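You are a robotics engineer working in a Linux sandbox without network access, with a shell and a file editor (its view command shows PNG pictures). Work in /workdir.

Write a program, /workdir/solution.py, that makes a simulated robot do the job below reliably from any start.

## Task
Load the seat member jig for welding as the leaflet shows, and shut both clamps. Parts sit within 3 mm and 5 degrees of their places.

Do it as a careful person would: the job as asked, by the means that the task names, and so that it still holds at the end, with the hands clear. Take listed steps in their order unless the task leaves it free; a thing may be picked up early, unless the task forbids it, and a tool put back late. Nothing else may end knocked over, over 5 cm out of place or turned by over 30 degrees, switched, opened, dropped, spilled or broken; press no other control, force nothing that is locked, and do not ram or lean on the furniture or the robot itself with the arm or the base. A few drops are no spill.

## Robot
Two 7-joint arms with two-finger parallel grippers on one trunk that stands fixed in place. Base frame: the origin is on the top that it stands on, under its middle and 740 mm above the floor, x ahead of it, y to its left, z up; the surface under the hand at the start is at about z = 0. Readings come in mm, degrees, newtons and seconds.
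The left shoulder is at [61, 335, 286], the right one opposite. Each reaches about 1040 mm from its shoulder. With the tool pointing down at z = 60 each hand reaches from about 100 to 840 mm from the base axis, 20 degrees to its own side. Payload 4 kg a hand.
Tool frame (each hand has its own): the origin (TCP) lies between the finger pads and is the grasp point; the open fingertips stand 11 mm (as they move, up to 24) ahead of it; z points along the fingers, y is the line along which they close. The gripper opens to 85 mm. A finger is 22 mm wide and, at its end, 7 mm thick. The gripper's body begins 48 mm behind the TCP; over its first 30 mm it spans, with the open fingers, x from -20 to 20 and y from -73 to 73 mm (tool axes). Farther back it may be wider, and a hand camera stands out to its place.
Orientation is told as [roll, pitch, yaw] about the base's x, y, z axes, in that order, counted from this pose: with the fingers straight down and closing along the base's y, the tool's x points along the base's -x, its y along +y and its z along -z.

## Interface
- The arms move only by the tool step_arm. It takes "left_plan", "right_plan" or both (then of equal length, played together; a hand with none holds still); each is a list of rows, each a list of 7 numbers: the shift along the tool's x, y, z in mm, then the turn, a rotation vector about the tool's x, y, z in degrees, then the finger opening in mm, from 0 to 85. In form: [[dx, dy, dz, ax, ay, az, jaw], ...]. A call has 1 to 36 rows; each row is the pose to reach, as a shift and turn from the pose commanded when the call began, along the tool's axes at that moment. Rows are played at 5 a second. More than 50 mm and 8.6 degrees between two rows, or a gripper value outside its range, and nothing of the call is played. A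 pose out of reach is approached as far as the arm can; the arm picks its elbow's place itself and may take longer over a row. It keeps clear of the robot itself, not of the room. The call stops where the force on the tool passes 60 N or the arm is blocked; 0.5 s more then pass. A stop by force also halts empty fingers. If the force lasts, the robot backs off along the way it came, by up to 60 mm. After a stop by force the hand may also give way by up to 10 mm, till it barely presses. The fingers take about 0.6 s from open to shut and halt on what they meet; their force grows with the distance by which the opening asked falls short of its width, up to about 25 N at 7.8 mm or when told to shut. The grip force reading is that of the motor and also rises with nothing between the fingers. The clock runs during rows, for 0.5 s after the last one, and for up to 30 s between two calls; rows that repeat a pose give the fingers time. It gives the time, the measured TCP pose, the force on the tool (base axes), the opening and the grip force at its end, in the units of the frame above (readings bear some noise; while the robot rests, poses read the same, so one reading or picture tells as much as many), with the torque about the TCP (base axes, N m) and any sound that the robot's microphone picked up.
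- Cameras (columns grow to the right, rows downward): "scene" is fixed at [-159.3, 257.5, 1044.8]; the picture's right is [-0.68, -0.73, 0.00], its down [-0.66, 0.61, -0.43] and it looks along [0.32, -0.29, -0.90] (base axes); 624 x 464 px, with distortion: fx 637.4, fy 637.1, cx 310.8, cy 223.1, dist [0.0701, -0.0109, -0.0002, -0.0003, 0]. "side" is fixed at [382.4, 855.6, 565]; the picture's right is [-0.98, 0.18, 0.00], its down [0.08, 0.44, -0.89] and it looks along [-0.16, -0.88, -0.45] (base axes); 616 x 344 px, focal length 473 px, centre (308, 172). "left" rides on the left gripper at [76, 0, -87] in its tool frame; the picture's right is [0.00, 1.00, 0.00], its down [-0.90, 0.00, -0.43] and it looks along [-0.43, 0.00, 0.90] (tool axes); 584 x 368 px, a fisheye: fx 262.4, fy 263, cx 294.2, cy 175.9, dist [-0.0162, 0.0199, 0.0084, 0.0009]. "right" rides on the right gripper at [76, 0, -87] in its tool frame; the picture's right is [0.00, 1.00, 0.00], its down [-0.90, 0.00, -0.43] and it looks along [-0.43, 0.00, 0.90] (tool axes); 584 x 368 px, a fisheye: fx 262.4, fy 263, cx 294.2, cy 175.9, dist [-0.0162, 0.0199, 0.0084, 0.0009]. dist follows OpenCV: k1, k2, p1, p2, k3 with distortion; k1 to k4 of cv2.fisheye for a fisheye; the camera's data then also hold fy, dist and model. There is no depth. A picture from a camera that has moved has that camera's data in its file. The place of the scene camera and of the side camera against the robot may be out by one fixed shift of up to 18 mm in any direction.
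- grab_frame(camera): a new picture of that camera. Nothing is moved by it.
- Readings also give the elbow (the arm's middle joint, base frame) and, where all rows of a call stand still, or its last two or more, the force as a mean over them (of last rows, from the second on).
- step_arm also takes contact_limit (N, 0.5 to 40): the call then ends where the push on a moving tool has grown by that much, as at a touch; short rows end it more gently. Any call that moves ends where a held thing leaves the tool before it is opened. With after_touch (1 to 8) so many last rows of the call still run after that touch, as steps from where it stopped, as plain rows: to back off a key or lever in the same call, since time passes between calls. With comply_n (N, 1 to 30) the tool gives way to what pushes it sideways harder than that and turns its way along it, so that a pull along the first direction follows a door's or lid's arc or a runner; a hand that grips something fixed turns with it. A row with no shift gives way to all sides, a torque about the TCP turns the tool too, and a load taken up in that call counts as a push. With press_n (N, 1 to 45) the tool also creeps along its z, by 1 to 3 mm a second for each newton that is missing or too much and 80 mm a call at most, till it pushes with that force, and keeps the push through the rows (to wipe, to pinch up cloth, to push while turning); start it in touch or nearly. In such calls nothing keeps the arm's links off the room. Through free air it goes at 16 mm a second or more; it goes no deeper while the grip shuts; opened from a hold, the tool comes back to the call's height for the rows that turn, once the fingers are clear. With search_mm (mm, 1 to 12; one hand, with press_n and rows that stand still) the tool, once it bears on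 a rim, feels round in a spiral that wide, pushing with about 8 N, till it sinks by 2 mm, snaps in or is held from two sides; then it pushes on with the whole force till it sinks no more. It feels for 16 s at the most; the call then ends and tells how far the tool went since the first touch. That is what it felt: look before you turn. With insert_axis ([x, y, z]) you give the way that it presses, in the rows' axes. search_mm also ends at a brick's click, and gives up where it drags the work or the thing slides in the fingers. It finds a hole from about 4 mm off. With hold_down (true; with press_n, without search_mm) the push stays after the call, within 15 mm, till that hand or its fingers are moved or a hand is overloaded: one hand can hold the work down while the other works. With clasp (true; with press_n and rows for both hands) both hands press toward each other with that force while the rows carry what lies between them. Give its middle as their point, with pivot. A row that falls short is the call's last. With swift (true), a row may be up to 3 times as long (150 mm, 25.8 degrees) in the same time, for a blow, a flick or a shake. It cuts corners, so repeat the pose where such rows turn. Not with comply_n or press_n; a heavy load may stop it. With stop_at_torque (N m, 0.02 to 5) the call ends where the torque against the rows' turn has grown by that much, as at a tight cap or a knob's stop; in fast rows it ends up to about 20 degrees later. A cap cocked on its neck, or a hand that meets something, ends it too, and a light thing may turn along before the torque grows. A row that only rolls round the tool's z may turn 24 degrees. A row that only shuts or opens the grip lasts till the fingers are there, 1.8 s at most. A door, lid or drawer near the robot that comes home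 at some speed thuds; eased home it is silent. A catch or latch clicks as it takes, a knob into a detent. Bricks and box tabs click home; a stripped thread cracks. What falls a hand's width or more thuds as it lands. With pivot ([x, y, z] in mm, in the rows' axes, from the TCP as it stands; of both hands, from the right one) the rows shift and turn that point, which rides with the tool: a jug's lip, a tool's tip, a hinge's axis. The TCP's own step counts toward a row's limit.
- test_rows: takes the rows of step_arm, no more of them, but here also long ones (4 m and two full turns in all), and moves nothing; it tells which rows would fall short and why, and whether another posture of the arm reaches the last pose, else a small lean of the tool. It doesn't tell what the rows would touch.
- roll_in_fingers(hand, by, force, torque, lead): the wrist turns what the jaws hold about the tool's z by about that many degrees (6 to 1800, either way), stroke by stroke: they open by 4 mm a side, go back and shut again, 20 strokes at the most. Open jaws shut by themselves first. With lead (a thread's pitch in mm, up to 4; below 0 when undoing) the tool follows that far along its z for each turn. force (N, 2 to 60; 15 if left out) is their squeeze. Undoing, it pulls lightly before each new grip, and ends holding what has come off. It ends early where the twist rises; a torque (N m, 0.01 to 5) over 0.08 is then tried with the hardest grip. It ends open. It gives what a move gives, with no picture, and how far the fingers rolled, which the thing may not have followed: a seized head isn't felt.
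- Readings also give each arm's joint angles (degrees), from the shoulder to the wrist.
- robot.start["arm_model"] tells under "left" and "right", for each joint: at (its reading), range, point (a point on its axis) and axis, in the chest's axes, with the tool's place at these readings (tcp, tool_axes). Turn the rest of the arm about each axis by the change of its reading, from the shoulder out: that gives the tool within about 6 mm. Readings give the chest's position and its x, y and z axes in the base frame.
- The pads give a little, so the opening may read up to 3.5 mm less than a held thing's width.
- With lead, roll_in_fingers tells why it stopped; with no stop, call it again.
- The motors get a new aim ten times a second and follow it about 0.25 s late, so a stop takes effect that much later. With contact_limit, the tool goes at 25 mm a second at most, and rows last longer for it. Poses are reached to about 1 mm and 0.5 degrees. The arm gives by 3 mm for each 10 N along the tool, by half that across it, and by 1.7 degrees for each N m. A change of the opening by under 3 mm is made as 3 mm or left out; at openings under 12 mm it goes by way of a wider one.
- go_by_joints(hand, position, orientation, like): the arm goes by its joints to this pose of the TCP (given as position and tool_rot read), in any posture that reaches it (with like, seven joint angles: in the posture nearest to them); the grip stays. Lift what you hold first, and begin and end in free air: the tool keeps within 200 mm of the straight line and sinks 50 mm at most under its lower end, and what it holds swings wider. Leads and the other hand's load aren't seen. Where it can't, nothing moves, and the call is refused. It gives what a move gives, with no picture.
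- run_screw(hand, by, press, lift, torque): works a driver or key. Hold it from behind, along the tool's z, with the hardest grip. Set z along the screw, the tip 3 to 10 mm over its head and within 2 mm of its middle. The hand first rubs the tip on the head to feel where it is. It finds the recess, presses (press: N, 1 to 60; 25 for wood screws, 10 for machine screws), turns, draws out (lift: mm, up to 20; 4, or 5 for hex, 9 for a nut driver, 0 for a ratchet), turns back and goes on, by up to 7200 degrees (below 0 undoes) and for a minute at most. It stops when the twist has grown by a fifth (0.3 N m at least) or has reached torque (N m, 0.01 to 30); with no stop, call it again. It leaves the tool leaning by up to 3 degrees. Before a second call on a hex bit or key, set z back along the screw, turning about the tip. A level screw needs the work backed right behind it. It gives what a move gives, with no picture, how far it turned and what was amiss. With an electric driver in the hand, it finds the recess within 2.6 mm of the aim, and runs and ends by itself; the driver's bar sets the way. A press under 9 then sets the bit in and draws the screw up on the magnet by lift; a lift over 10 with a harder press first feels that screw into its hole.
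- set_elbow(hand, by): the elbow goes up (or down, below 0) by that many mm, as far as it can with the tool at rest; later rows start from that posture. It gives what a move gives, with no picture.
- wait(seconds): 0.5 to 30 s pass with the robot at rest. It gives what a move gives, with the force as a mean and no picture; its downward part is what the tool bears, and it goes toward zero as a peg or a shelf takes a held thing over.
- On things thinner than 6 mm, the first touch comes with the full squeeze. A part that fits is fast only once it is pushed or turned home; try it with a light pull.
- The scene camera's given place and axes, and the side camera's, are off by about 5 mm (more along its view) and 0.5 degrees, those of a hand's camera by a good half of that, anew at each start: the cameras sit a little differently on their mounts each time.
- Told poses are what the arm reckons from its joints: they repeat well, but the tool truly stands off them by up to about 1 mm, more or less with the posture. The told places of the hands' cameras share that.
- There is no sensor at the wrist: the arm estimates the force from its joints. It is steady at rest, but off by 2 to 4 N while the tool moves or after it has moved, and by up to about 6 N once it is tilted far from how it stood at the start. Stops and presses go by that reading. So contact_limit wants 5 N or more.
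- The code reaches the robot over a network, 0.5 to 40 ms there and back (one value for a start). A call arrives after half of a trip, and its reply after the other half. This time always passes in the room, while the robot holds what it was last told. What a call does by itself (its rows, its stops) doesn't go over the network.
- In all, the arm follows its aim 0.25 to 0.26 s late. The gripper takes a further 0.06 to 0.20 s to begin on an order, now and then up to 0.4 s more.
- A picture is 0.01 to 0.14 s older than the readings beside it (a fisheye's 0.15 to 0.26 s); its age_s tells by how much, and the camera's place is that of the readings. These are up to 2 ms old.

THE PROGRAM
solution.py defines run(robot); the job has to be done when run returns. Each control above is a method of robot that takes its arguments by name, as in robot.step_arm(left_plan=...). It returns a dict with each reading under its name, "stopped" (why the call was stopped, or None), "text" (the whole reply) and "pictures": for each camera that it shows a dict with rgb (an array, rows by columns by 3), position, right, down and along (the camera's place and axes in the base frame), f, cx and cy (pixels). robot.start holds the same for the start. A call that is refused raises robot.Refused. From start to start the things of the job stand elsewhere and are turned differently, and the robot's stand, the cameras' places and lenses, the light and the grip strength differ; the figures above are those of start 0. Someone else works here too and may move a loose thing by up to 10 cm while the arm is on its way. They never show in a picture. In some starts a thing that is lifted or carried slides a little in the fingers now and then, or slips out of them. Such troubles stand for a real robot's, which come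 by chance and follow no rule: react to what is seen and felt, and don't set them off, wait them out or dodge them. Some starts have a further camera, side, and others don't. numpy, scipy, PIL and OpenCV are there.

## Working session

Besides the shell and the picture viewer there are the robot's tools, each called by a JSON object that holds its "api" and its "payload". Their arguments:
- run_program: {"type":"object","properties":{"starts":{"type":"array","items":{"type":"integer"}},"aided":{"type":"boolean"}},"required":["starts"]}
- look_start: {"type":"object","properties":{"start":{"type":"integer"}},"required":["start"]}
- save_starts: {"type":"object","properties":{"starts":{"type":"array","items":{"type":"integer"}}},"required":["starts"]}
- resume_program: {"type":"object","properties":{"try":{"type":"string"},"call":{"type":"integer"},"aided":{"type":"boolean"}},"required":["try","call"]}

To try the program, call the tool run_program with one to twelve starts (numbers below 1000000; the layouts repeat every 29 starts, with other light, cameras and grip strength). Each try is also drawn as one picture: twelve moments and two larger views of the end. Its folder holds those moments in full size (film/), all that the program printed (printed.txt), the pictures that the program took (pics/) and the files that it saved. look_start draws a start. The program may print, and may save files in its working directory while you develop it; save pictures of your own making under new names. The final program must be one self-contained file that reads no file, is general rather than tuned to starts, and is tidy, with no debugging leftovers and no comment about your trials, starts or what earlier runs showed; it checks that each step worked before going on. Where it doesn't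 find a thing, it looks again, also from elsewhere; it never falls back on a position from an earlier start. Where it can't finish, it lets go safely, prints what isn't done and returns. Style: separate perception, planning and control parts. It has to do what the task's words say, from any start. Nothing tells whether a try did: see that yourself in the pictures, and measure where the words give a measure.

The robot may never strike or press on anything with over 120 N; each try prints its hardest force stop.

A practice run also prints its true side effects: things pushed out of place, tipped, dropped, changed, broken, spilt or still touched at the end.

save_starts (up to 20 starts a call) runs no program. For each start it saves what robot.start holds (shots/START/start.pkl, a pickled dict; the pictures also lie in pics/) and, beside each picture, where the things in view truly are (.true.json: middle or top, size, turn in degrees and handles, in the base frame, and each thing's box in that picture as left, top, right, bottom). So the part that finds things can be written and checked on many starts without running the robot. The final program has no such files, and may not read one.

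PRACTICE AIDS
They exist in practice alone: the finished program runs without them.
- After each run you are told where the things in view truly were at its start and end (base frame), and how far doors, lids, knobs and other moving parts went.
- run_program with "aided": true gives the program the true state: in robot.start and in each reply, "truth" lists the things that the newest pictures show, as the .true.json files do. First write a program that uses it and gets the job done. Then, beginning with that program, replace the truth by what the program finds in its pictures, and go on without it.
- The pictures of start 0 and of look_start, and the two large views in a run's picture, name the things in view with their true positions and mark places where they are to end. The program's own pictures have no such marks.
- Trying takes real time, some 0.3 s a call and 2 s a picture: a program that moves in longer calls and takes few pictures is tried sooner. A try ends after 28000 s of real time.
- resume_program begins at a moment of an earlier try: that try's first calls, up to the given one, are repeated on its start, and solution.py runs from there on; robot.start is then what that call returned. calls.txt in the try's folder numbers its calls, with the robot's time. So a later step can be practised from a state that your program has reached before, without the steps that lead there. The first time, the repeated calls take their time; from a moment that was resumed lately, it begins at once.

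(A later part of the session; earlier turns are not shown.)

```bash
cd /workdir; cat dev/a_models.py
```

```text
"""Load the seat member jig as its leaflet shows, and shut both clamps.

The leaflet's steps: the channel over the four pins, a weld nut on each white
pin, the angle bracket on the pin by the red clamp with its upright toward the
middle, the bridge bracket on the pin by the yellow clamp, both clamps shut.

The file has five parts: shapes, perception, planning, control and the job.
Lengths are in mm and angles in degrees; a pose is a 4 x 4 matrix.
"""
import heapq
import itertools
import time
from dataclasses import dataclass, replace
from functools import lru_cache

import cv2
import numpy as np
from scipy import ndimage
from scipy.sparse import csgraph
from scipy.spatial.transform import Rotation

HANDS = ("left", "right")


# =============================================================================
# Shapes: poses, and models of the jig, the parts and the gripper
# =============================================================================

UP = np.array([0.0, 0.0, 1.0])
FINGERS_DOWN = np.diag([-1.0, 1.0, -1.0, 1.0])


def pose(position=(0, 0, 0), rpy=(0, 0, 0)):
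    result = np.eye(4)
    result[:3, :3] = Rotation.from_euler("xyz", rpy, degrees=True).as_matrix()
    result[:3, 3] = position
    return result


def tool_pose(position, rpy):
    """The pose of a tool whose orientation is given as the robot tells it."""
    return pose(position, rpy) @ FINGERS_DOWN


def tool_rpy(tool):
    return Rotation.from_matrix((tool @ FINGERS_DOWN)[:3, :3]).as_euler("xyz", degrees=True)


def twist(values):
    """A pose from a shift and a rotation vector."""
    result = np.eye(4)
    result[:3, :3] = Rotation.from_rotvec(values[3:], degrees=True).as_matrix()
    result[:3, 3] = values[:3]
    return result


def twist_of(frame):
    return np.r_[frame[:3, 3], Rotation.from_matrix(frame[:3, :3]).as_rotvec(degrees=True)]


def inverse(frame):
    result = np.eye(4)
    result[:3, :3] = frame[:3, :3].T
    result[:3, 3] = -frame[:3, :3].T @ frame[:3, 3]
    return result


def shifted(frame, shift):
    result = frame.copy()
    result[:3, 3] += shift
    return result


def transform(frame, points):
    return np.asarray(points, float) @ frame[:3, :3].T + frame[:3, 3]


def separation(first, second):
    """The distance and the angle between two poses."""
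    step = twist_of(inverse(first) @ second)
    return np.linalg.norm(step[:3]), np.linalg.norm(step[3:])


def unit(vectors):
    return vectors / (np.linalg.norm(vectors, axis=-1, keepdims=True) + 1e-9)


def wrap(angle):
    return (angle + 180) % 360 - 180


def heading(vector):
    return np.degrees(np.arctan2(vector[1], vector[0]))


def direction(angle):
    return np.array([np.cos(np.radians(angle)), np.sin(np.radians(angle)), 0.0])


class Solid:
    """A convex body between two parallel polygons with equally many corners."""

    def __init__(self, corners):
        self.corners = corners = np.asarray(corners, float)
        n = len(corners) // 2
        faces = [(i, (i + 1) % n, i + n) for i in range(n)]
        faces += [(k, k + n // 3, k + 2 * n // 3) for k in (0, n)]
        a, b, c = corners[np.array(faces).T]
        normals = unit(np.cross(b - a, c - a))
        self.normals = normals * np.sign(np.sum((a - corners.mean(0)) * normals, 1))[:, None]
        self.offsets = np.sum(self.normals * a, 1)
        self.edges = [edge for i in range(n) for edge in (
            (i, (i + 1) % n, i, n), (i + n, (i + 1) % n + n, i, n + 1), (i, i + n, i, (i - 1) % n))]
        self.low, self.high = corners.min(0), corners.max(0)

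    def moved(self, frame):
        return Solid(transform(frame, self.corners))

    def distance(self, points):
        """A lower bound of the distance to the body; below 0 inside it."""
        return (self.normals @ points.T - self.offsets[:, None]).max(0)

    def ray_entry(self, eye, points):
        """How far toward each point a ray from the eye enters the body, as a fraction."""
        rate = (points - eye) @ self.normals.T
        crossing = (self.offsets - self.normals @ eye) / np.where(rate == 0, 1e-9, rate)
        entry = np.where(rate < 0, crossing, -np.inf).max(1)
        leave = np.where(rate < 0, np.inf, crossing).min(1)
        return np.where((entry < leave) & (leave > 0), entry, np.inf)

    def edge_points(self, spacing):
        return np.vstack([np.linspace(a, b, int(np.linalg.norm(b - a) / spacing) + 2)
                          for a, b in (self.corners[list(edge[:2])] for edge in self.edges)])


def prism(polygon, axis, start, end):
    polygon = np.asarray(polygon, float)
    return Solid(np.vstack([np.insert(polygon, axis, level, 1) for level in (start, end)]))


def rectangle(x0, x1, y0, y1):
    return np.array([(x0, y0), (x1, y0), (x1, y1), (x0, y1)], float)


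def box(x0, x1, y0, y1, z0, z1):
    return prism(rectangle(x0, x1, y0, y1), 2, z0, z1)


def circle(x, radius, corners=16):
    angles = (np.arange(corners) + 0.5) * 2 * np.pi / corners
    return np.c_[x + radius * np.cos(angles), radius * np.sin(angles)]


def at_height(polygon, z):
    return np.insert(polygon, 2, z, 1)


def in_box(columns, low, high):
    """For points given as columns, whether each lies between these corners."""
    return np.all((columns > low[:, None]) & (columns < high[:, None]), 0)


class Shape:
    """Solids, and the rims of holes or labels on their faces, sampled along their edges.

    To an eye within creases_within of it, the edges between two visible faces count as outline too.
    """

    def __init__(self, solids, rims=(), spacing=3.0, creases_within=0.0):
        self.solids, self.creases_within = solids, creases_within
        edges = [(*solid.corners[[a, b]], *solid.normals[[f, g]], False)
                 for solid in solids for a, b, f, g in solid.edges]
        for rim, normal in rims:
            edges += [(a, b, normal, normal, True) for a, b in zip(rim, np.roll(rim, -1, 0))]
        samples = []
        for a, b, first, second, is_rim in edges:
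            count = max(1, int(np.linalg.norm(b - a) / spacing))
            samples += [np.r_[a + (b - a) * (k + 0.5) / count, unit(b - a), first, second, is_rim]
                        for k in range(count)]
        samples = np.array(samples)
        self.points, self.tangents, self.first_face, self.second_face = np.split(samples[:, :12], 4, 1)
        self.is_rim = samples[:, 12] > 0
        self.corners = np.vstack([solid.corners for solid in solids])
        self.starts = np.cumsum([len(solid.corners) for solid in solids])[:-1]
        self.low, self.high = self.corners.min(0), self.corners.max(0)
        self.middle, self.radius = (self.low + self.high) / 2, np.linalg.norm(self.high - self.low) / 2
        across = 0.3 * (self.first_face - self.second_face)
        self.is_crease = np.minimum(self.distance(self.points + across), self.distance(self.points - across)) > 0

    def ray_entry(self, eye, points):
        return np.min([solid.ray_entry(eye, points) for solid in self.solids], 0)

    def distance(self, points, within=25.0):
        """The distance from each point to the shape, where that is small."""
        result, columns = np.full(len(points), within), points.T.copy()
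        close = np.flatnonzero(in_box(columns, self.low - within, self.high + within))
        columns = columns.take(close, 1)
        for solid in self.solids if len(close) else ():
            near = close[in_box(columns, solid.low - within, solid.high + within)]
            if len(near):
                result[near] = np.minimum(result[near], solid.distance(points.take(near, 0)))
        return result

    def outline(self, eye):
        """The samples that an eye sees as an outline or a rim."""
        sight = eye - self.points
        first, second = np.sum(sight * self.first_face, 1) > 0, np.sum(sight * self.second_face, 1) > 0
        if np.linalg.norm(eye - self.middle) < self.creases_within:
            chosen = np.flatnonzero((first | second) & (self.is_crease | self.is_rim))
            beside = self.points[chosen] + 0.1 * (self.first_face[chosen] + self.second_face[chosen])
            return chosen[self.ray_entry(eye, beside) > 1]
        chosen = np.flatnonzero(np.where(self.is_rim, first, first != second))
        outward = unit(np.cross(self.tangents[chosen], sight[chosen]))
        faces = self.first_face[chosen] + self.second_face[chosen]
        outward *= np.sign(np.sum(outward * faces, 1))[:, None]
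        beside = self.points[chosen] + np.where(self.is_rim[chosen, None], 0.1 * faces, 0.4 * outward)
        behind = np.where(self.is_rim[chosen], 0.0, 3.0) / np.linalg.norm(sight[chosen], axis=1)
        return chosen[self.ray_entry(eye, beside) > 1 + behind]


def holes(centres, radii, bottom, top):
    """Both rims of each hole through a level face."""
    return [(at_height(circle(x, radius), z), side * UP)
            for x, radius in zip(centres, radii) for z, side in ((bottom, -1), (top, 1))]


# The jig's frame lies under its middle: x runs from the red clamp to the yellow one.
PLATE_TOP, REST_TOP, SHEET = 16.0, 36.0, 2.7
PIN_X = (-94.0, -36.0, 2.0, 72.0)
PIN_TOP = (63.0, 58.0, 58.0, 81.0)
PIN_TAPER = 8.0
PIVOT_X, PIVOT_Z = 172.0, 66.0
CLAMP_OPEN = 95.0
CLAMP_SIDES = {"red": -1, "yellow": 1}
HANDLE_START, HANDLE_END, HANDLE_RADIUS = 36.0, 94.0, 9.2
LABEL = rectangle(-75.3, 75.3, -60.3, -41.7)


def clamp_mount(side):
    """The frame of a clamp's pivot in the jig's frame; its x points away from the middle."""
    return pose((side * PIVOT_X, 0, PIVOT_Z), (0, 0, 0 if side > 0 else 180))


def build_jig():
    solids = [box(-204.7, 204.7, -64.8, 64.8, 0, PLATE_TOP)]
    solids += [box(x - 10.7, x + 10.7, -23.8, 23.8, PLATE_TOP - 1, REST_TOP) for x in (-116, -17, 110)]
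    solids += [prism(circle(x, 9), 2, PLATE_TOP, 34) for x in (PIN_X[0], PIN_X[3])]
    for x, top in zip(PIN_X, PIN_TOP):
        solids.append(prism(circle(x, 5), 2, PLATE_TOP, top - PIN_TAPER))
        solids.append(Solid(np.vstack([at_height(circle(x, 5), top - PIN_TAPER), at_height(circle(x, 1.5), top)])))
    for side in CLAMP_SIDES.values():
        solids.append(box(side * 150.6, side * 195.7, -21.7, 21.7, PLATE_TOP, 38))
        solids.append(prism([(-20, -28), (20, -28), (8, 8.5), (-8, 8.5)], 1, -9, 9).moved(clamp_mount(side)))
    return Shape(solids, [(at_height(LABEL, PLATE_TOP), UP)], spacing=4.0)


JIG = build_jig()

# A clamp's lever, shut, about its pivot: handle, stem, arm, pad and the pad's screw.
LEVER = Shape([prism(circle(0, HANDLE_RADIUS, 8), 2, HANDLE_START, HANDLE_END),
               box(-7, 7, -4, 4, 0, HANDLE_START), box(-64, 6, -5.6, 5.6, -6, 6),
               prism(circle(-56, 6.5, 8), 2, -25, -15), prism(circle(-56, 3, 8), 2, -15, 16)])


@dataclass(frozen=True)
class Grip:
    """Two opposite faces by which a part can be held: their axis, and the box between them."""
    axis: int
    low: tuple
    high: tuple
    penalty: float = 0.0

    @property
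    def width(self):
        return self.high[self.axis] - self.low[self.axis]


@dataclass(frozen=True, eq=False)
class Kind:
    """A kind of part. It looks the same after a turn by period.

    lies lists how it can rest, and tumbles how it can be stood so that it tips over to upright.
    """
    name: str
    shape: Shape
    period: int
    grips: tuple
    lies: tuple
    tumbles: tuple = ()
    golden: bool = False

    def resting(self, lie, x, y, yaw, level=0.0):
        """Its pose when it rests in this way with its middle over (x, y)."""
        turned = pose(rpy=(0, 0, yaw)) @ pose(rpy=lie)
        middle = transform(turned, self.shape.middle)
        bottom = transform(turned, self.shape.corners)[:, 2].min()
        return shifted(turned, (x - middle[0], y - middle[1], level - bottom))

    def height(self, lie):
        """How high its middle is when it rests in this way."""
        return transform(self.resting(lie, 0, 0, 0), self.shape.middle)[2]

    def twins(self, frame):
        return [frame @ pose(rpy=(0, 0, turn)) for turn in range(0, 360, self.period)]


UPRIGHT = (0, 0, 0)
CLOSE_BY = 210.0

CHANNEL = Kind(
    "channel",
    Shape([box(-130.3, 130.3, -29, 29, 0, SHEET)]
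          + [box(-130.3, 130.3, side * (29 - SHEET), side * 29, 0, 15.7) for side in (-1, 1)],
          holes(PIN_X, (5.4, 6.25, 6.25, 5.4), 0, SHEET), 3.0, CLOSE_BY),
    360, tuple(Grip(1, (x - 20, -29, 0), (x + 20, 29, 16), abs(x) / 8) for x in (0, -20, 20)),
    (UPRIGHT, (180, 0, 0), (90, 0, 0), (-90, 0, 0)))

NUT = Kind(
    "weld nut",
    Shape([box(-9.5, 9.5, -9.5, 9.5, 0, 9)], holes((0,), (5.4,), 0, 9), 1.5, np.inf),
    90, tuple(Grip(axis, (-9.5, -9.5, 0), (9.5, 9.5, 9)) for axis in range(3)),
    (UPRIGHT, (90, 0, 0)))

ANGLE_HOLE = 4.1
ANGLE = Kind(
    "angle bracket",
    Shape([box(-29, 29, -25.4, 25.4, 0, SHEET),
           prism([(-25.4, 0), (25.4, 0), (25.4, 23.2), (11.6, 41.6), (-11.6, 41.6), (-25.4, 23.2)], 0, 29 - SHEET, 29)],
          holes((ANGLE_HOLE,), (5.5,), 0, SHEET), 2.0, CLOSE_BY),
    360, (Grip(0, (29 - SHEET, -20, 17), (29, 20, 42)), Grip(1, (8, -25.5, 0), (40, 25.5, 23))),
    (UPRIGHT, (0, 90, 0), (90, 0, 0), (-90, 0, 0), (0, -144.5, 0)), ((0, 40, 0), (0, -50, 0)))

BRIDGE = Kind(
    "bridge bracket",
    Shape([box(-23.9, 23.9, -25.5, 25.5, 22, 24.5)]
          + [box(side * 21.4, side * 23.9, -25.5, 25.5, 0, 24.5) for side in (-1, 1)]
          + [box(side * 21.4, side * 48.2, -25.5, 25.5, 0, 2.5) for side in (-1, 1)],
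          holes((0,), (5.4,), 22, 24.5), 2.0, CLOSE_BY),
    180, (Grip(0, (-24, -25, 3), (24, 25, 25)), Grip(1, (-24, -25.5, 0), (24, 25.5, 25))),
    (UPRIGHT, (180, 0, 0), (90, 0, 0)), ((0, 60, 0), (0, -60, 0)), golden=True)

KINDS = (CHANNEL, BRIDGE, ANGLE, NUT)
CHANNEL_FLOOR = REST_TOP + SHEET


@dataclass(frozen=True, eq=False)
class Seat:
    """A part's place in the jig's frame, and how far above it the part is clear of its pins."""
    name: str
    kind: Kind
    place: np.ndarray
    entry: float


SEATS = (
    Seat("the channel", CHANNEL, pose((0, 0, REST_TOP)), PIN_TOP[3] - REST_TOP),
    Seat("the first weld nut", NUT, pose((PIN_X[1], 0, CHANNEL_FLOOR)), PIN_TOP[1] - CHANNEL_FLOOR),
    Seat("the second weld nut", NUT, pose((PIN_X[2], 0, CHANNEL_FLOOR)), PIN_TOP[2] - CHANNEL_FLOOR),
    Seat("the angle bracket", ANGLE, pose((PIN_X[0] - ANGLE_HOLE, 0, CHANNEL_FLOOR)), PIN_TOP[0] - CHANNEL_FLOOR),
    Seat("the bridge bracket", BRIDGE, pose((PIN_X[3], 0, CHANNEL_FLOOR)), PIN_TOP[3] - CHANNEL_FLOOR - 22))


# The robot's trunk: its foot, and the mast that leans back from it with the head on top.
TRUNK_FOOT = [prism(circle(0, 48), 2, 0, 60), box(-45, 40, -36, 36, 60, 90), box(-125, 72, -27, 27, 85, 120)]
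TRUNK = Shape(TRUNK_FOOT + [Solid(np.vstack([at_height(circle(0, 24, 8), 115), at_height(circle(-160, 24, 8), 740)])),
                            box(-190, -40, -80, 80, 730, 880)], spacing=50.0)

JAW_OPEN = 85.0
HAND_EYE = (76.0, 0.0, -87.0)
PAD_HALF_WIDTH, PAD_LENGTH = 11.0, 37.5


def fingertip_reach(opening):
    """How far the fingertips stand ahead of the TCP; they swing forward as they shut."""
    return float(np.interp(opening, (0, 20, 32, 45, 60, 72, 85), (24.0, 24.2, 23.6, 22.1, 19.2, 15.7, 10.9)))


@lru_cache(maxsize=None)
def gripper_solids(opening):
    """The gripper in the tool's frame, as pairs of a solid and the clearance that it should keep."""
    tip, inner = fingertip_reach(opening), opening / 2
    elbow_y, elbow_z = np.interp(opening, (0, 45, 85), (62, 67, 70)), np.interp(opening, (0, 45, 85), (-60, -73, -86))
    solids = [(box(-20, 20, -42, 42, -102, -48), 4.0), (box(-54, -30, -20, 20, -122, -81), 6.0),
              (box(62, 102, -18, 18, -118, -80), 6.0), (box(30, 84, -48, 48, -175, -145), 8.0),
              (prism(circle(0, 45, 8), 2, -310, -100), 8.0)]
    for side in (-1, 1):
        link = np.array([(inner + 2, tip - 39), (inner + 14, tip - 38), (inner + 31, tip - 44),
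                         (elbow_y, elbow_z), (38, -95), (min(inner + 2, 15), -75)])
        solids += [(box(-11, 11, side * inner, side * (inner + 7.5), tip - PAD_LENGTH, tip), 1.0),
                   (box(-8, 8, side * (inner + 7), side * (inner + 12.5), tip - 39, tip - 5.7), 0.5),
                   (prism(link * (side, 1), 0, -18, 18), 3.0)]
    return solids


@lru_cache(maxsize=None)
def gripper_shape(opening):
    return Shape([solid for solid, _ in gripper_solids(opening)], spacing=50.0)
```

```bash
cd /workdir; sed -n 1,260p dev/c1_routes.py; cat dev/z_debug.py
```

```text
# =============================================================================
# Planning: reach, clearance, routes, viewpoints and grasps
# =============================================================================
# A stance is a tool's pose as six numbers: its position, how it leans from straight down
# about two level axes, and its yaw. The yaw isn't wrapped, so it also tells how far the
# wrist is wound. A path is an array of stances.

def stance_of(tool, yaw_near):
    turn = Rotation.from_matrix((tool @ FINGERS_DOWN)[:3, :3])
    yaw = 2 * heading(turn.as_quat()[[3, 2]])
    lean = (Rotation.from_rotvec(-yaw * UP, degrees=True) * turn).as_rotvec(degrees=True)
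    return np.r_[tool[:3, 3], lean[:2], yaw_near + wrap(yaw - yaw_near)]


def tools_along(path):
    yaws, leans = (Rotation.from_rotvec(path[:, 3:] * axes, degrees=True) for axes in (UP, 1 - UP))
    tools = np.tile(np.eye(4), (len(path), 1, 1))
    tools[:, :3, :3], tools[:, :3, 3] = (yaws * leans).as_matrix(), path[:, :3]
    return tools @ FINGERS_DOWN


def subdivide(path, mm, degrees):
    """The same path in steps of at most this length and angle."""
    pieces = [path[:1]]
    for a, b in zip(path, path[1:]):
        count = max(np.linalg.norm(b[:3] - a[:3]) / mm, np.linalg.norm(b[3:] - a[3:]) / degrees)
        pieces.append(np.linspace(a, b, int(np.ceil(count)) + 1)[1:])
    return np.vstack(pieces)


LINK_RADIUS = 52.0
HAND_BALLS = np.array([(0, -42, -50, 32), (0, 42, -50, 32), (82, 0, -100, 28), (50, 0, -160, 55), (0, 0, -250, 48)])


class Reach:
    """An arm's proportions, and what it reaches with its elbow up."""

    def __init__(self, start, hand):
        model = start["arm_model"][hand]
        points = np.array(start["chest position"]) + np.array(model["point"]) @ np.array(start["chest axes"])
        self.shoulder = np.r_[points[0, :2], points[1, 2]]
        self.upper_arm = np.linalg.norm(points[3] - points[1])
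        self.forearm = np.linalg.norm(points[5] - points[3])
        self.hand_length = np.linalg.norm(np.subtract(model["tcp"], model["point"][5]))
        self.swing_sense = np.sign(model["axis"][0][2])
        self.roll_sense = np.sign(np.array(model["axis"][6]) @ np.array(model["tool_axes"][2]))
        self.outward = np.sign(self.shoulder[1])

    def stance(self, tool, wrist_angle=0.0):
        """The tool's stance with the wrist's last joint as near as can be to wrist_angle."""
        wrist = tool[:3, 3] - self.hand_length * tool[:3, 2]
        return stance_of(tool, heading(wrist - self.shoulder) + 180 - self.roll_sense * wrist_angle)

    def posture(self, tools):
        """For each tool pose: the elbow, the wrist, how far it is wound, and the degrees to spare."""
        along = tools[:, :3, 2]
        wrist = tools[:, :3, 3] - self.hand_length * along
        span = np.linalg.norm(wrist - self.shoulder, axis=1)
        toward = unit(wrist - self.shoulder)
        sideways = unit(np.cross(UP, toward))
        foot = (span ** 2 + self.upper_arm ** 2 - self.forearm ** 2) / (2 * span)
        rise = np.sqrt(np.maximum(self.upper_arm ** 2 - foot ** 2, 0))
        elbow = self.shoulder + foot[:, None] * toward + rise[:, None] * np.cross(toward, sideways)
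        lower = unit(wrist - elbow)
        angle = lambda a, b: np.degrees(np.arccos(np.clip(np.sum(a * b, 1), -1, 1)))
        bend, flex = angle(unit(elbow - self.shoulder), lower), angle(lower, along)
        hinge = unit(np.cross(lower, along))
        hinge *= np.where(np.sum(hinge * sideways, 1) < 0, -1, 1)[:, None]
        ahead = -tools[:, :3, 0]
        wound = np.degrees(np.arctan2(np.sum(ahead * hinge, 1), -np.sum(ahead * np.cross(along, hinge), 1)))
        off_axis = np.linalg.norm((wrist - self.shoulder)[:, :2], axis=1)
        spare = np.min([143 - bend, bend - 15, 112 - flex, flex - 8, 163 - abs(wound), (off_axis - 180) / 4,
                        self._own_clearance(tools, elbow) / 2], 0)
        return elbow, wrist, wound, np.where(span < self.upper_arm + self.forearm, spare, -90)

    def _own_clearance(self, tools, elbow):
        """How clear the hand stays of its own upper arm and of the column under its shoulder."""
        balls = np.einsum("nij,kj->kni", tools[:, :3], np.insert(HAND_BALLS[:, :3], 3, 1, 1)) - self.shoulder
        gaps = []
        for link in (elbow - self.shoulder, -self.shoulder[2] * UP):
            share = np.clip(np.sum(balls * link, -1) / np.sum(link * link, -1), 0, 1)
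            gaps.append(np.linalg.norm(balls - share[..., None] * link, axis=2) - HAND_BALLS[:, 3:])
        return np.min(gaps, (0, 1)) - LINK_RADIUS

    def spare(self, *tools):
        return self.posture(np.array(tools))[3].min()

    def can_follow(self, path):
        """Whether the whole path is in reach, apart from a beginning that leads into it."""
        _, _, wound, spare = self.posture(tools_along(subdivide(path, 20, 6)))
        first = np.argmax(spare > 0)
        return bool(first < 6 and np.all(spare[first:] > 0) and np.all(abs(np.diff(wound[first:])) < 250))

    def lookout(self, azimuth, radius=450):
        """A pose high above the table, at this angle from straight ahead."""
        return tool_pose(np.r_[self.shoulder[:2], 380] + radius * direction(azimuth), (0, 0, azimuth + 180))

    def usual_joints(self, azimuth):
        """About how the joints stand at a lookout, with the elbow up and the wrist unwound."""
        return [float(self.swing_sense * azimuth), 15.0, 0.0, 80.0, 0.0, 85.0, 0.0]

    def parkings(self):
        """Where the hand can wait, off to its own side, while the other one works."""
        return [self.lookout(azimuth * self.outward, radius) for azimuth, radius in ((70, 330), (60, 420), (35, 400))]


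@lru_cache(maxsize=None)
def gripper_points(opening):
    """Points on the gripper, and the clearance that each should keep."""
    points, margins = [], []
    for solid, margin in gripper_solids(opening):
        spacing = 4.0 if margin <= 1 else 2.2 * margin
        lower, upper = np.split(solid.corners, 2)
        middle = Solid(np.vstack([lower + (upper - lower) * k for k in (0.33, 0.67)]))
        points.append(np.vstack([solid.edge_points(spacing), middle.edge_points(2 * spacing)]))
        margins.append(np.full(len(points[-1]), margin))
    points, unique = np.unique(np.vstack(points).round(1), axis=0, return_index=True)
    return points, np.concatenate(margins)[unique]


@dataclass(frozen=True, eq=False)
class Load:
    """A held part: its kind, the faces by which it is held, its pose in the tool's frame and its width there."""
    kind: Kind
    grip: Grip
    held: np.ndarray
    width: float

    @property
    def margin(self):
        """The room that it needs on its way, in case it tips in the fingers."""
        return 9 + 0.1 * self.kind.shape.radius


class Space:
    """The room and the things known by their shapes, for telling how clear a hand stays."""

    def __init__(self, room, things):
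        self.room, self.things = room, things

    def adding(self, shape, frame):
        return Space(self.room, self.things + [(shape, frame)])

    def distance(self, points, within=25.0):
        result = self.room.distance(points) - 3
        for shape, frame in self.things:
            result = np.minimum(result, shape.distance(transform(inverse(frame), points), within))
        return result

    def hand_clearance(self, tools, opening):
        points, margins = gripper_points(round(opening))
        placed = np.vstack([transform(tool, points) for tool in tools])
        margins = np.tile(margins, len(tools))
        over_table = (placed[:, 2] - margins).min()
        return float((self.distance(placed) - margins).min() if over_table > 0 else over_table - 2)

    def forearm_clearance(self, reach, tools):
        elbow, wrist, _, _ = reach.posture(np.array(tools))
        return float(self.distance(np.linspace(wrist, elbow, 12).reshape(-1, 3), 80.0).min() - LINK_RADIUS)

    def load_clearance(self, tools, load):
        points = transform(load.held, load.kind.shape.points[::3])
        placed = np.vstack([transform(tool, points) for tool in tools])
        return float(min(self.distance(placed).min(), placed[:, 2].min()))

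    def in_sight(self, eye, point):
        """Whether nothing stands between an eye and a point."""
        ray = np.linspace(point + 25 * unit(eye - point), eye, 50)
        return self.distance(ray).min() > 0


TRAVEL_MARGIN = 10.0


def waypoints(reach, start, goal):
    """The stances that a route may pass: its ends, above its ends, and round the arm's shoulder."""
    levels = (100, 150, 210, 330)
    stances = [np.r_[end[:2], z, end[3:]] for end in (start, goal) for z in levels if z > end[2] + 10]
    for radius, azimuth, z in itertools.product((320, 450, 580), range(-100, 101, 25), levels):
        place = np.r_[reach.shoulder[:2], z] + radius * direction(azimuth)
        stances += [np.r_[place, turn] for turn in (start[3:], goal[3:], (0, 0, azimuth + 180))]
    stances = np.array(stances)
    return np.vstack([start, goal, stances[reach.posture(tools_along(stances))[3] > 6]])


def routes(reach, space, start, goal, opening, load=None):
    """Clear ways from one stance to another, the shortest first; a load is carried low.

    Near its ends a way may be as tight as the ends themselves are.
    """
    def clearance(path):
        tools = tools_along(path)
        carried = np.inf if load is None else space.load_clearance(tools, load) - load.margin
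        return min(space.hand_clearance(tools, opening) - TRAVEL_MARGIN, space.forearm_clearance(reach, tools), carried)

    stances = waypoints(reach, start, goal)
    at_ends = [min(0.0, clearance(end[None]) - 0.5) for end in (start, goal)]
    steps = stances[:, None] - stances
    lengths = np.linalg.norm(steps[..., :3], axis=2) + 1.5 * np.linalg.norm(steps[..., 3:], axis=2)
    costs = 60 + lengths * (1 if load is None else 1 + (stances[:, None, 2] + stances[:, 2]) / 300)

    @lru_cache(maxsize=None)
    def is_clear(*legs):
        path = subdivide(stances[list(legs)], 12, 5)
        needed = np.min([np.where(np.linalg.norm(path[:, :3] - end[:3], axis=1) < 70, least, 0.0)
                         for end, least in zip(stances, at_ends)], 0)
        return reach.can_follow(stances[list(legs)]) and all(
            clearance(path[needed == least]) >= least for least in np.unique(needed))

    for _ in range(250):
        totals, before = csgraph.dijkstra(costs, indices=0, return_predecessors=True)
        if np.isinf(totals[1]):
            return
        way = [1]
        while way[0]:
            way.insert(0, before[way[0]])
        blocked = [k for k in way[1:-1] if not is_clear(k)]
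        costs[blocked, :] = costs[:, blocked] = np.inf
        if not blocked:
            legs = list(zip(way, way[1:]))
            barred = next((leg for leg in legs if not is_clear(*leg)), None)
            if barred is None:
                yield stances[way]
            costs[barred or max(legs, key=lambda leg: lengths[leg])] = np.inf


def viewpoints(reach, space, point, distance, now, facing=None, avoid=()):
    """Tool poses from which the hand's camera sees a point from about this far, the handiest first.

    facing asks for a yaw or its opposite; avoid lists eyes that have had their look.
    """
    options = []
    for yaw, tilt, stretch in itertools.product(range(0, 360, 15), (0, -15, 15, -30, 30), (1.0, 1.25, 1.6)):
        tool = tool_pose((0, 0, 0), (0, tilt, yaw))
        tool[:3, 3] = point - tool[:3, :3] @ (45 - 0.15 * stretch * distance, 0, stretch * distance - 87)
        eye = transform(tool, HAND_EYE)
        cost = abs(tilt) / 10 + 6 * (stretch - 1) + abs(reach.stance(tool)[5] - now[5]) / 120
        if facing is not None:
            cost += abs(wrap(2 * (yaw - facing))) / 20
        cost += sum(8 * np.exp(-(np.linalg.norm(eye - other) / 110) ** 2) for other in avoid)
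        options.append((cost, tool, eye))
    spare = reach.posture(np.array([tool for _, tool, _ in options]))[3]
    for cost, tool, eye in sorted(itertools.compress(options, spare > 4), key=lambda option: option[0]):
        if space.hand_clearance([tool], JAW_OPEN) > 8 and (space.in_sight(eye, point) or tool[2, 3] > Room.CEILING):
            yield tool


def calibration_ring(reach, jig, now):
    """Three tool poses over the jig that face different ways, the nearest end first."""
    rings = []
    for along, across in itertools.product(range(-240, 241, 30), (0, -60, -120)):
        point = transform(jig, (along, across, 200))
        yaws = heading(point - reach.shoulder) + np.array([70, 180, 290])
        tools = [tool_pose(point + 20 * direction(yaw), (0, 0, yaw)) for yaw in yaws]
        rings.append((np.hypot(along, across) + 30 * max(0, 8 - reach.spare(*tools)), tools))
    tools = min(rings, key=lambda ring: ring[0])[1]
    return min(tools, tools[::-1], key=lambda order: abs(reach.stance(order[0])[5] - now[5]))


# ---------------- development logging (not part of the final program)
import pickle, sys, time, traceback
np.set_printoptions(precision=1, suppress=True, linewidth=200)
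_TXT=[];_print=print
def print(*a,file=None):
    _TXT.append(' '.join(map(str,a)).replace('load/<genexpr>/move/','').replace('<genexpr>/','').replace('; the commanded pose is now the measured one','').replace("['contact_limit']",'CL'))
    if not _TXT[-1].startswith(' '): _print(_TXT[-1][:130])
    open('debug.txt','a').write(_TXT[-1]+'\n')
_LOG=[];_run=run;_J={}
def _stack():
    f=sys._getframe(2);n=[]
    while f:
        if f.f_code.co_name not in('call','_play','follow','wrapped','run','<module>','<listcomp>','view','_view','look','<lambda>') and 'self' in f.f_locals and type(f.f_locals['self']).__name__ in('Job','Arm'): n.append(f.f_code.co_name)
        f=f.f_back
    return '/'.join(n[::-1])
def _view(self,camera):
    r=self.robot.grab_frame(camera=camera);picture=r['pictures'][camera];tr=r.get('truth');tr=tr['things'] if isinstance(tr,dict) else tr
    v=View(camera,picture,self.mounts,self.arms[camera].tool,self.arms[camera].width) if camera in HANDS else View(camera,picture,self.mounts);v.n=len(_LOG)
    pic=dict(picture);pic['rgb']=cv2.imencode('.png',picture['rgb'])[1]
    sc=_J['job'].scene if 'job' in _J else None
    room=None
    if sc and not np.array_equal(sc.room.heights,_J.get('room')) and sc.loose: _J['room']=sc.room.heights.copy();room=_J['room'].astype(np.int16)
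    _LOG.append(dict(cam=camera,room=room,load=self.arms[camera].load and self.arms[camera].load.held if camera in HANDS else None,tag=_stack(),pic=pic,tool=v.tool,width=self.arms[camera].width if camera in HANDS else None,truth=tr,mounts={k:m.copy() for k,m in self.mounts.items()},jig=sc and sc.jig,t=self.readings['t'],seated=sc and {s.name:f.frame for s,f in sc.seated.items()},clamps=sc and dict(sc.clamps),loose=sc and [(p.kind.name,p.frame) for p in sc.loose]))
    return v
Body.view=_view
_ocall=Body.call;_GAP=[0,0]
def _call(self,control,**a):
    _GAP[1]=max(_GAP[1],time.process_time()-_GAP[0]);_GAP[0]=time.process_time()
    s=_ocall(self,control,**a);r=self.readings
    h='left' if 'left_plan' in a else 'right' if 'right_plan' in a else a.get('hand')
    st=_stack();extra=[l for l in str(r.get('text','')).split('\n') if 'sound' in l.lower() or 'click' in l or 'thud' in l]
    if s or extra or (h and ('rub' in st or len(a)>1) and control=='step_arm' and not st.endswith('take/line_to')):
        print(f"  t={r['t']:.0f} {st} {h} {[k for k in a if not k.endswith('plan')]}",*([np.array(r[h+'_position']),np.array(r[h+'_tool_rot']),'F',np.array(r[h+'_ft_force']),'w',r[h+'_gripper_width']] if h else []),(s or '')[:110],*[e[:150] for e in extra])
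    return s
Body.call=_call
_ofif=fit_in_fingers;_SUP=[0]
def fit_in_fingers(*a):
    r=_ofif(*a);_SUP[0]=round(r[1],2);return r
_ofit=fit_held
def fit_held(view,kind,held,*a,**k):
    r=_ofit(view,kind,held,*a,**k);_LOG[view.n].update(kind=kind.name,held0=held.copy(),held1=r.copy())
    print(f'  #{view.n} held {kind.name} change',twist_of(r@inverse(held)),'support',_SUP[0],_err(view,kind,view.tool@r));return r
_ocon=confirm_part
def confirm_part(view,part,known):
    r=_ocon(view,part,known);f=fit_shape([view],part.kind.shape,part.frame,(8,5,3,2),hiders=known)
    print(f'  #{view.n} confirm {part.kind.name}',twist_of(inverse(part.frame)@f),round(edge_support([view],part.kind.shape,f,known),2));_LOG[view.n].update(kind=part.kind.name,seen=f)
    return r
_ogr=fit_gripped
def fit_gripped(view,kind,frame,known,*a):
    r=_ogr(view,kind,frame,known,*a);_LOG[view.n].update(kind=kind.name,seen=frame if r is None else r,expected=frame)
    print(f'  #{view.n} gripped {kind.name}',*(['NONE',_err(view,kind,frame)] if r is None else [twist_of(inverse(frame)@r),_err(view,kind,r)]),'support',_SUP[0]);return r
_ose=fit_seated
def fit_seated(views,kind,goal,known):
    r=_ose(views,kind,goal,known);_LOG[views[-1].n].update(seen=goal,kind=kind.name)
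    print(f'  #{views[-1].n} seated {kind.name}',np.round(r[0],2),twist_of(inverse(goal)@r[1]),_err(views[-1],kind,goal));return r
_olv=lever_angle
def lever_angle(views,mount,known):
    r=_olv(views,mount,known);print(f'  #{views[-1].n} lever',np.round(r,2),[(t['name'][:3],t['now']) for t in _LOG[-1]['truth'] or [] if 'now' in t]);return r
def _err(view,kind,frame):
    m=transform(frame,kind.shape.middle);T=[t for t in _LOG[view.n]['truth'] or [] if kind.name in t['name']]
    if not T: return ''
    t=min(T,key=lambda t:np.linalg.norm(m-t['centre']));return f"true-est {np.array(t['centre'])-m} tilt {t.get('tilt')}"
def _desc(sc,p): return (p.kind.name[:5],round(np.degrees(np.arccos(np.clip(p.frame[2,2],-1,1)))),transform(inverse(sc.jig),p.middle).round().tolist(),round(float(p.score),2))
def _tru(sc,views,kind): return {(tuple(transform(inverse(sc.jig),t['centre']).round().tolist()),t.get('tilt')) for v in views for t in _LOG[v.n]['truth'] or [] if kind.name in t['name']}
_ofl=Scene.find_laid_out
def _fl(self,views):
    _ofl(self,views);print(f'  #{views[-1].n} loose:',[_desc(self,p) for p in self.loose])
    for kind in (CHANNEL,NUT,ANGLE,BRIDGE):
        if self.lacking(kind)>0: print('LACKING',kind.name,_tru(self,views,kind))
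Scene.find_laid_out=_fl
_osi=Job.sightings
def _si(self,kind):
    for views,finds in _osi(self,kind):
        print(f'  #{[v.n for v in views]} finds',[_desc(self.scene,p) for p in finds],'true',_tru(self.scene,views,kind));yield views,finds
Job.sightings=_si
_ocf=Scene.confirm_find
def _cf(self,find,earlier,closer):
    n=len(self.loose);_ocf(self,find,earlier,closer);print(f'  #{[v.n for v in closer]} confirm_find',_desc(self,self.loose[-1]) if len(self.loose)>n else 'REJECTED')
Scene.confirm_find=_cf
_oap=Job.approach
def _ap(self,part,goals,entry,skews):
    t=time.process_time();r=_oap(self,part,goals,entry,skews)
    print('  approach',part.kind.name,'entry',round(entry),'goal tilt',round(np.degrees(np.arccos(np.clip(goals[0][2,2],-1,1)))) if goals else None,len(goals),*((self.arm.hand,'axis',r.load.grip.axis,'skew',r.skew,'gap',r.gap,tool_rpy(r.pick).round(),tool_rpy(r.place).round()) if r else ('NONE',)),f'{time.process_time()-t:.0f}s');return r
Job.approach=_ap
_owr=Arm.would_reach
def _wr(self,path):
    rb=self.body.robot
    class Spy:
        Refused=rb.Refused
        def test_rows(s,**a):
            try: r=rb.test_rows(**a)
            except rb.Refused as e: _J['why']=str(e);raise
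            _J['why']=r['text'];_J['rows']=len(next(iter(a.values())));return r
    self.body.robot=Spy();r=_owr(self,path);self.body.robot=rb
    if not r: print('  unreachable',_stack()[-24:],self.hand,path[-1].round(),_J.get('rows'),_J['why'].split('(')[-1][:100],self._read('joint angles').round())
    return r
Arm.would_reach=_wr
_opl=Arm._play
def _pl(self,tools,**o):
    r=_opl(self,tools,**o)
    if r==FELL_SHORT: print('  SHORT',_stack(),self.hand,tools[-1][:3,3],tool_rpy(tools[-1]),np.round(separation(tools[-1],self.tool),1),self._read('joint angles'),[l for l in self.body.readings['text'].split('\n') if not l.startswith(('left_','right_','t:','chest'))])
    return r
Arm._play=_pl
_oinit=Job.__init__
def _init(self,robot): _oinit(self,robot);_J['job']=self
Job.__init__=_init
_olg=Job.let_go
def _lg(self): print(' '+traceback.format_exc());_olg(self)
Job.let_go=_lg
_oun=Arm.untangle
def _un(self,az):
    j=self._read('joint angles');_oun(self,az);print('  untangled',self.hand,j,'->',self._read('joint angles'))
Arm.untangle=_un
_osh=Job.shove
def _sh(self,part):
    d=_desc(self.scene,part);t=time.process_time();r=_osh(self,part);print('  shove',d,r,f'{time.process_time()-t:.0f}s');return r
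Job.shove=_sh
def run(robot):
    t=time.process_time()
    try: _run(robot)
    except Exception: print(' '+traceback.format_exc());print(traceback.format_exc().strip().split('\n')[-1])
    finally: pickle.dump(_LOG,open('log.pkl','wb'));print('cpu',round(time.process_time()-t),'longest',round(_GAP[1]));open('debug.txt','w').write('\n'.join(_TXT)+'\n')
_oto=Job.lean_in
def _to(self,tool):
    r=_oto(self,tool);print('  lean_in',r,self.arm.hand,self.arm.stance,self.arm._read('joint angles'));return r
Job.lean_in=_to
```

```bash
cd /workdir; cat dev/sub.py; cat dev/b4_scene.py; sed -n 1,60p runs/033_start132/debug.txt | cut -c1-220
```

```text
def sub(f,a,b,n=1):
    s=open('/workdir/dev/'+f).read(); assert s.count(a)>=1,(f,a)
    if n: assert s.count(a)==n,(f,a,s.count(a))
    open('/workdir/dev/'+f,'w').write(s.replace(a,b))


TABLE_SPREAD = 500.0


class Scene:
    """What is known of the work place: the jig, its clamps, the parts and the room."""

    def __init__(self):
        self.room = Room()
        self.jig = None
        self.clamps = dict.fromkeys(CLAMP_SIDES, CLAMP_OPEN)
        self.loose, self.seated = [], {}
        self.jig_views = []

    def mount(self, clamp):
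        return self.jig @ clamp_mount(CLAMP_SIDES[clamp])

    def lever(self, clamp):
        return self.mount(clamp) @ pose(rpy=(0, self.clamps[clamp], 0))

    def on_jig(self, without=None):
        """The levers and the seated parts, as pairs of shape and pose."""
        return ([(LEVER, self.lever(clamp)) for clamp in self.clamps if clamp != without]
                + [(part.kind.shape, part.frame) for seat, part in self.seated.items() if without not in (seat, part)])

    def known(self, without=None):
        """All things that are known by their shapes, apart from one sighting, seat or clamp."""
        things = [(TRUNK, np.eye(4))]
        if self.jig is not None:
            things += [(JIG, self.jig)] + self.on_jig(without)
        return things + [(part.kind.shape, part.frame) for part in self.loose if part is not without]

    def space(self, without=None):
        return Space(self.room, self.known(without))

    def find_jig(self, view):
        """Measure the jig in a hand's view from above; tells whether it was found."""
        self.jig = spot_jig([view])
        if self.jig is None:
            return False
        self.jig_views = []
        self.refine_jig([view], (8, 6, 4, 3, 2, 2))
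        if edge_support([view], JIG, self.jig, self.on_jig()) < 0.55:
            self.jig = None
            view.mounts.clear()
            return False
        for shape, frame in [(JIG, self.jig), (Shape(TRUNK_FOOT), np.eye(4))] + self.on_jig():
            self.room.hand_over(shape, frame, 15)
        return True

    def refine_jig(self, views, reaches=(5, 4, 3, 2, 2)):
        """Fit the jig, and the cameras' mounts with it, to these views and to the earlier ones."""
        self.jig_views += views
        cameras = tuple({view.camera: None for view in self.jig_views})
        self.jig = fit_shape(self.jig_views, JIG, self.jig, reaches, hiders=self.on_jig(), calibrate=cameras)

    def add_loose(self, parts):
        for part in parts:
            self.loose.append(part)
            self.room.hand_over(part.kind.shape, part.frame, 15)

    def next_parts(self, kind):
        """The loose parts of a kind; if some have fallen on the jig, only these, as they are in the way."""
        parts = [part for part in self.loose if part.kind is kind]
        return [part for part in parts if part.middle[2] > REST_TOP] or parts

    def neighbours(self, parts):
        """The other loose parts that lie close enough to these to be in a hand's way."""
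        def gap(first, second):
            return first.kind.shape.distance(transform(inverse(first.frame), second.middle[None]), 200.0)

        return [other for other in self.loose if other not in parts and any(gap(other, part) < 60 for part in parts)]

    def open_seats(self, kind):
        return [seat for seat in SEATS if seat.kind is kind and seat not in self.seated]

    def lacking(self, kind):
        """How many parts of a kind are neither seated nor seen lying about."""
        return len(self.open_seats(kind)) - sum(part.kind is kind for part in self.loose)

    def is_new(self, find):
        """Whether a find is none of the parts that are known already."""
        return all(np.linalg.norm(find.middle - part.middle) > 7 for part in (*self.loose, *self.seated.values()))

    def note_seat(self, seat, views):
        """Tells whether at least half of these views show a part in this seat, and keeps its pose in mind."""
        goal, known = self.jig @ seat.place, self.known(seat)
        fits = sorted((fit_seated([view], seat.kind, goal, known) for view in views), key=lambda fit: fit[0])
        support, frame = fits[len(fits) // 2] if fits else (0.0, goal)
        is_seated = support > 0.57 and separation(goal, frame)[0] < 3 and (seat.kind is NUT or is_on_pins(frame, goal))
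        if is_seated:
            frame = fit_seated(views, seat.kind, goal, known)[1] if len(views) > 1 else frame
            self.seated[seat] = Sighting(seat.kind, frame, support)
        return is_seated

    @property
    def turned_nuts(self):
        """The seats in which a nut doesn't stand square."""
        return [seat for seat, part in self.seated.items()
                if seat.kind is NUT and separation(part.frame, self.jig @ seat.place)[1] > 3.5]

    @property
    def table_middle(self):
        return transform(self.jig, (-40, -80, 0))

    def find_laid_out(self, views):
        """Find the parts that lie upright round the jig."""
        for kind in KINDS:
            self.add_loose(find_parts(views, kind, [UPRIGHT], self.table_middle, TABLE_SPREAD, self.known(),
                                      self.lacking(kind)))

    def on_table(self, views, kind, centre, spread):
        """Forget the parts that are gone, and tell where others of this kind seem to lie on the table."""
        self.loose = [part for part in self.loose if not is_gone(views, part)]
        return find_parts(views, kind, kind.lies, centre, spread, self.known(), self.lacking(kind) + 1)

    def confirm_find(self, find, earlier, closer):
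        """Keep a part in mind if views that had no share in finding it bear it out."""
        if closer:
            kind, known = find.kind, self.known()
            fits = find_fallen(earlier + closer, kind, find.middle, 12, known)
            fits.append(fit_fallen(earlier + closer, kind, find.frame, known))
            best = max(fits, key=lambda fit: fit.score)
            if best.score > 0.45 and self.is_new(best) and edge_support(closer, kind.shape, best.frame, known) > SURE:
                self.add_loose([best])
  #14 loose: [('chann', 0, [-41.0, -147.0, 8.0], 0.77), ('bridg', 0, [185.0, -227.0, 12.0], 0.77), ('angle', 0, [-274.0, 40.0, 21.0], 0.67), ('weld ', 0, [-249.0, -89.0, 4.0], 0.66), ('weld ', 0, [-298.0, -135.0, 4.0], 0
  approach channel entry 45 goal tilt 0 1 right axis 1 skew 0 gap 80.0 [ -0.  -6. -80.] [ -0.  -6. -90.] 2s
  #15 confirm channel [-0.   0.7  0.  -0.  -0.   0. ] 0.81
  t=110 do/take/line_to/_pl right CL [134.9  62.7  23.5] [  0.1  -5.8 -80.1] F [-0.5 -0.1  1.3] w 80.1 
  #16 gripped channel [-0.1  0.2  0.  -0.  -0.  -0. ] true-est [ 0.2 -0.7 -0.2] tilt 0 support 0.84
  #17 held channel change [-0.1  0.1 -0.3  0.  -0.4 -0.1] support 0.83 true-est [-0.9 -1.  -0.7] tilt 0
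  t=125 do/_dl/deliver/lower/line_to/_pl right CL [284.7  21.2 108.7] [  0.   -6.2 -90.1] F [ 0.4 -0.6 -2.1] w 57.9 
  t=130 do/_dl/deliver/lower/line_to/_pl right CL [284.7  21.5  59.2] [ -0.1  -6.4 -90. ] F [-0.6 -0.2  4.7] w 57.9 
  #18 held channel change [-0.   0.1 -0.2  0.  -0.   0. ] support 0.83 true-est [-0.3 -0.5 -0.9] tilt 0
  #19 seated channel 0.77 [ 0.1 -0.1  0.4 -0.1 -0.2  0. ] true-est [-0.   0.2  0.1] tilt 0
  approach weld nut entry 19 goal tilt 0 4 right axis 1 skew 0 gap 41.0 [  -0.    0. -143.] [ -0.  -0. 180.] 1s
  #20 confirm weld nut [-0.2 -0.4 -0.  -0.   0.   1.2] 0.85
  t=149 do/take/line_to/_pl right CL [196.2 248.1  25.7] [   0.1   -0.1 -142.8] F [-0.5  0.9  1.2] w 40.8 
  #21 gripped weld nut [-0.6 -0.   0.   0.  -0.   0. ] true-est [0.1 0.1 0.5] tilt 0 support 0.66
  #22 held weld nut change [-0.2  0.1  0.1  0.   0.3 -0.1] support 0.83 true-est [0.5 0.1 0.4] tilt 0
  t=161 do/_dl/deliver/lower/line_to/_pl right CL [285.2  36.   88.6] [ -0.5   0.1 180. ] F [-0.1  0.   0.6] w 19.2 
  t=164 do/_dl/deliver/lower/line_to/_pl right CL [285.3  35.9  63.8] [ -0.4   0.  180. ] F [-1.4 -0.8  4. ] w 19.2 
  #23 held weld nut change [-2.3 -0.   0.8  0.   7.9 -0. ] support 0.45 true-est [-0.4 -0.   1.1] tilt 0
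  #24 held weld nut change [ 2.2  0.  -0.4  0.  -7.7 -0. ] support 0.79 true-est [ 0.7 -0.3  1. ] tilt 0
  t=170 do/_dl/deliver/lower/line_to/_pl right CL [285.9  35.9  88.9] [ -0.1  -0.4 180. ] F [-1.  -1.4  1.1] w 19.2 
  t=173 do/_dl/deliver/lower/line_to/_pl right CL [285.5  36.3  63.9] [ -0.2  -0.3 180. ] F [-1.2 -1.7  2.7] w 19.2 
  #25 held weld nut change [ 0.1 -0.1 -0.8 -0.  -0.3  0. ] support 0.48 true-est [ 0.3 -0.4 -0.4] tilt 0
  #26 seated weld nut 0.75 [ 0.1  0.1 -0.   0.  -0.  -1.8] true-est [-0.1  0.2 -0.2] tilt 0
  approach weld nut entry 19 goal tilt 0 4 right axis 1 skew 0 gap 41.0 [  -0.  -18. -158.] [  0. -18.  -0.] 1s
  #27 confirm weld nut [-0.9 -0.6 -0.   0.   0.   2.3] 0.77
  t=190 do/take/line_to/_pl right CL [152.1 298.5  29. ] [  -0.3  -18.  -156.9] F [-0.1  0.8  1.1] w 41.7 
  #28 gripped weld nut [-0.3 -0.1  0.  -0.   0.  -0. ] true-est [ 0.6 -0.4  0.4] tilt 1 support 0.76
INJECTED drop of weld nut at [-16. -20. 130.]
  #29 seated weld nut 0.27 [-0.2  0.2  0.  -0.  -0.  14.6] true-est [-14.   19.2  -0.2] tilt 180
  #30 seated weld nut 0.25 [  0.1  -0.   -0.    0.    0.  -40.1] true-est [-14.   19.2  -0.2] tilt 180
  #31 seated weld nut 0.34 [-0.   0.1  0.  -0.   0.  18.5] true-est [-14.   19.2  -0.2] tilt 180
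  #[32, 33] finds [] true {((-36.0, -0.0, 43.0), 0), ((-17.0, -14.0, 43.0), 180)}
  #[32, 33, 34, 35, 36] finds [('weld ', 0, [-17.0, -14.0, 43.0], 0.71)] true {((-36.0, -0.0, 43.0), 0), ((-17.0, -14.0, 43.0), 180)}
  #[37, 38, 39] confirm_find ('weld ', 0, [-17.0, -14.0, 43.0], 0.71)
  approach weld nut entry 19 goal tilt 0 4 NONE 2s
  approach weld nut entry 0 goal tilt 0 12 NONE 18s
  approach weld nut entry 0 goal tilt 0 12 NONE 19s
  approach weld nut entry 0 goal tilt 0 12 NONE 12s
  approach weld nut entry 0 goal tilt 0 12 NONE 13s
  approach weld nut entry 0 goal tilt 0 12 NONE 11s
  shove ('weld ', 0, [-17.0, -14.0, 43.0], 0.71) False 1s
  #43 seated weld nut 0.28 [  0.    0.1   0.    0.   -0.  -20.4] true-est [-14.   19.2  -0.2] tilt 180
  #44 seated weld nut 0.31 [-0.  -0.1  0.   0.   0.  19.1] true-est [-14.   19.2  -0.2] tilt 180
  #45 seated weld nut 0.33 [  0.  -0.   0.   0.   0. -19.] true-est [-14.   19.2  -0.2] tilt 180
  #[46, 47] finds [] true {((-36.0, -0.0, 43.0), 0), ((-17.0, -14.0, 43.0), 180)}
  #[46, 47, 48, 49, 50] finds [('weld ', 0, [-17.0, -14.0, 43.0], 0.72)] true {((-36.0, -0.0, 43.0), 0), ((-17.0, -14.0, 43.0), 180)}
  #[51, 52, 53] confirm_find ('weld ', 0, [-17.0, -14.0, 43.0], 0.67)
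  approach weld nut entry 19 goal tilt 0 4 NONE 2s
  approach weld nut entry 0 goal tilt 0 12 NONE 19s
  approach weld nut entry 0 goal tilt 0 12 NONE 18s
  approach weld nut entry 0 goal tilt 0 12 NONE 13s
  approach weld nut entry 0 goal tilt 0 12 NONE 15s
  approach weld nut entry 0 goal tilt 0 12 NONE 12s
  shove ('weld ', 0, [-17.0, -14.0, 43.0], 0.67) False 1s
  #57 seated weld nut 0.3 [ -0.1  -0.2   0.    0.   -0.  -27.5] true-est [-14.   19.2  -0.2] tilt 180
  #58 seated weld nut 0.3 [ -0.    0.   -0.   -0.    0.  -40.1] true-est [-14.   19.2  -0.2] tilt 180
  #59 seated weld nut 0.28 [ -0.2   0.1  -0.    0.   -0.  -10.7] true-est [-14.   19.2  -0.2] tilt 180
  #[60, 61] finds [] true {((-36.0, -0.0, 43.0), 0), ((-17.0, -14.0, 43.0), 180)}
  #[60, 61, 62, 63, 64] finds [('weld ', 0, [-17.0, -14.0, 43.0], 0.66)] true {((-36.0, -0.0, 43.0), 0), ((-17.0, -14.0, 43.0), 180)}
  #[65, 66, 67] confirm_find ('weld ', 0, [-17.0, -14.0, 43.0], 0.68)
```

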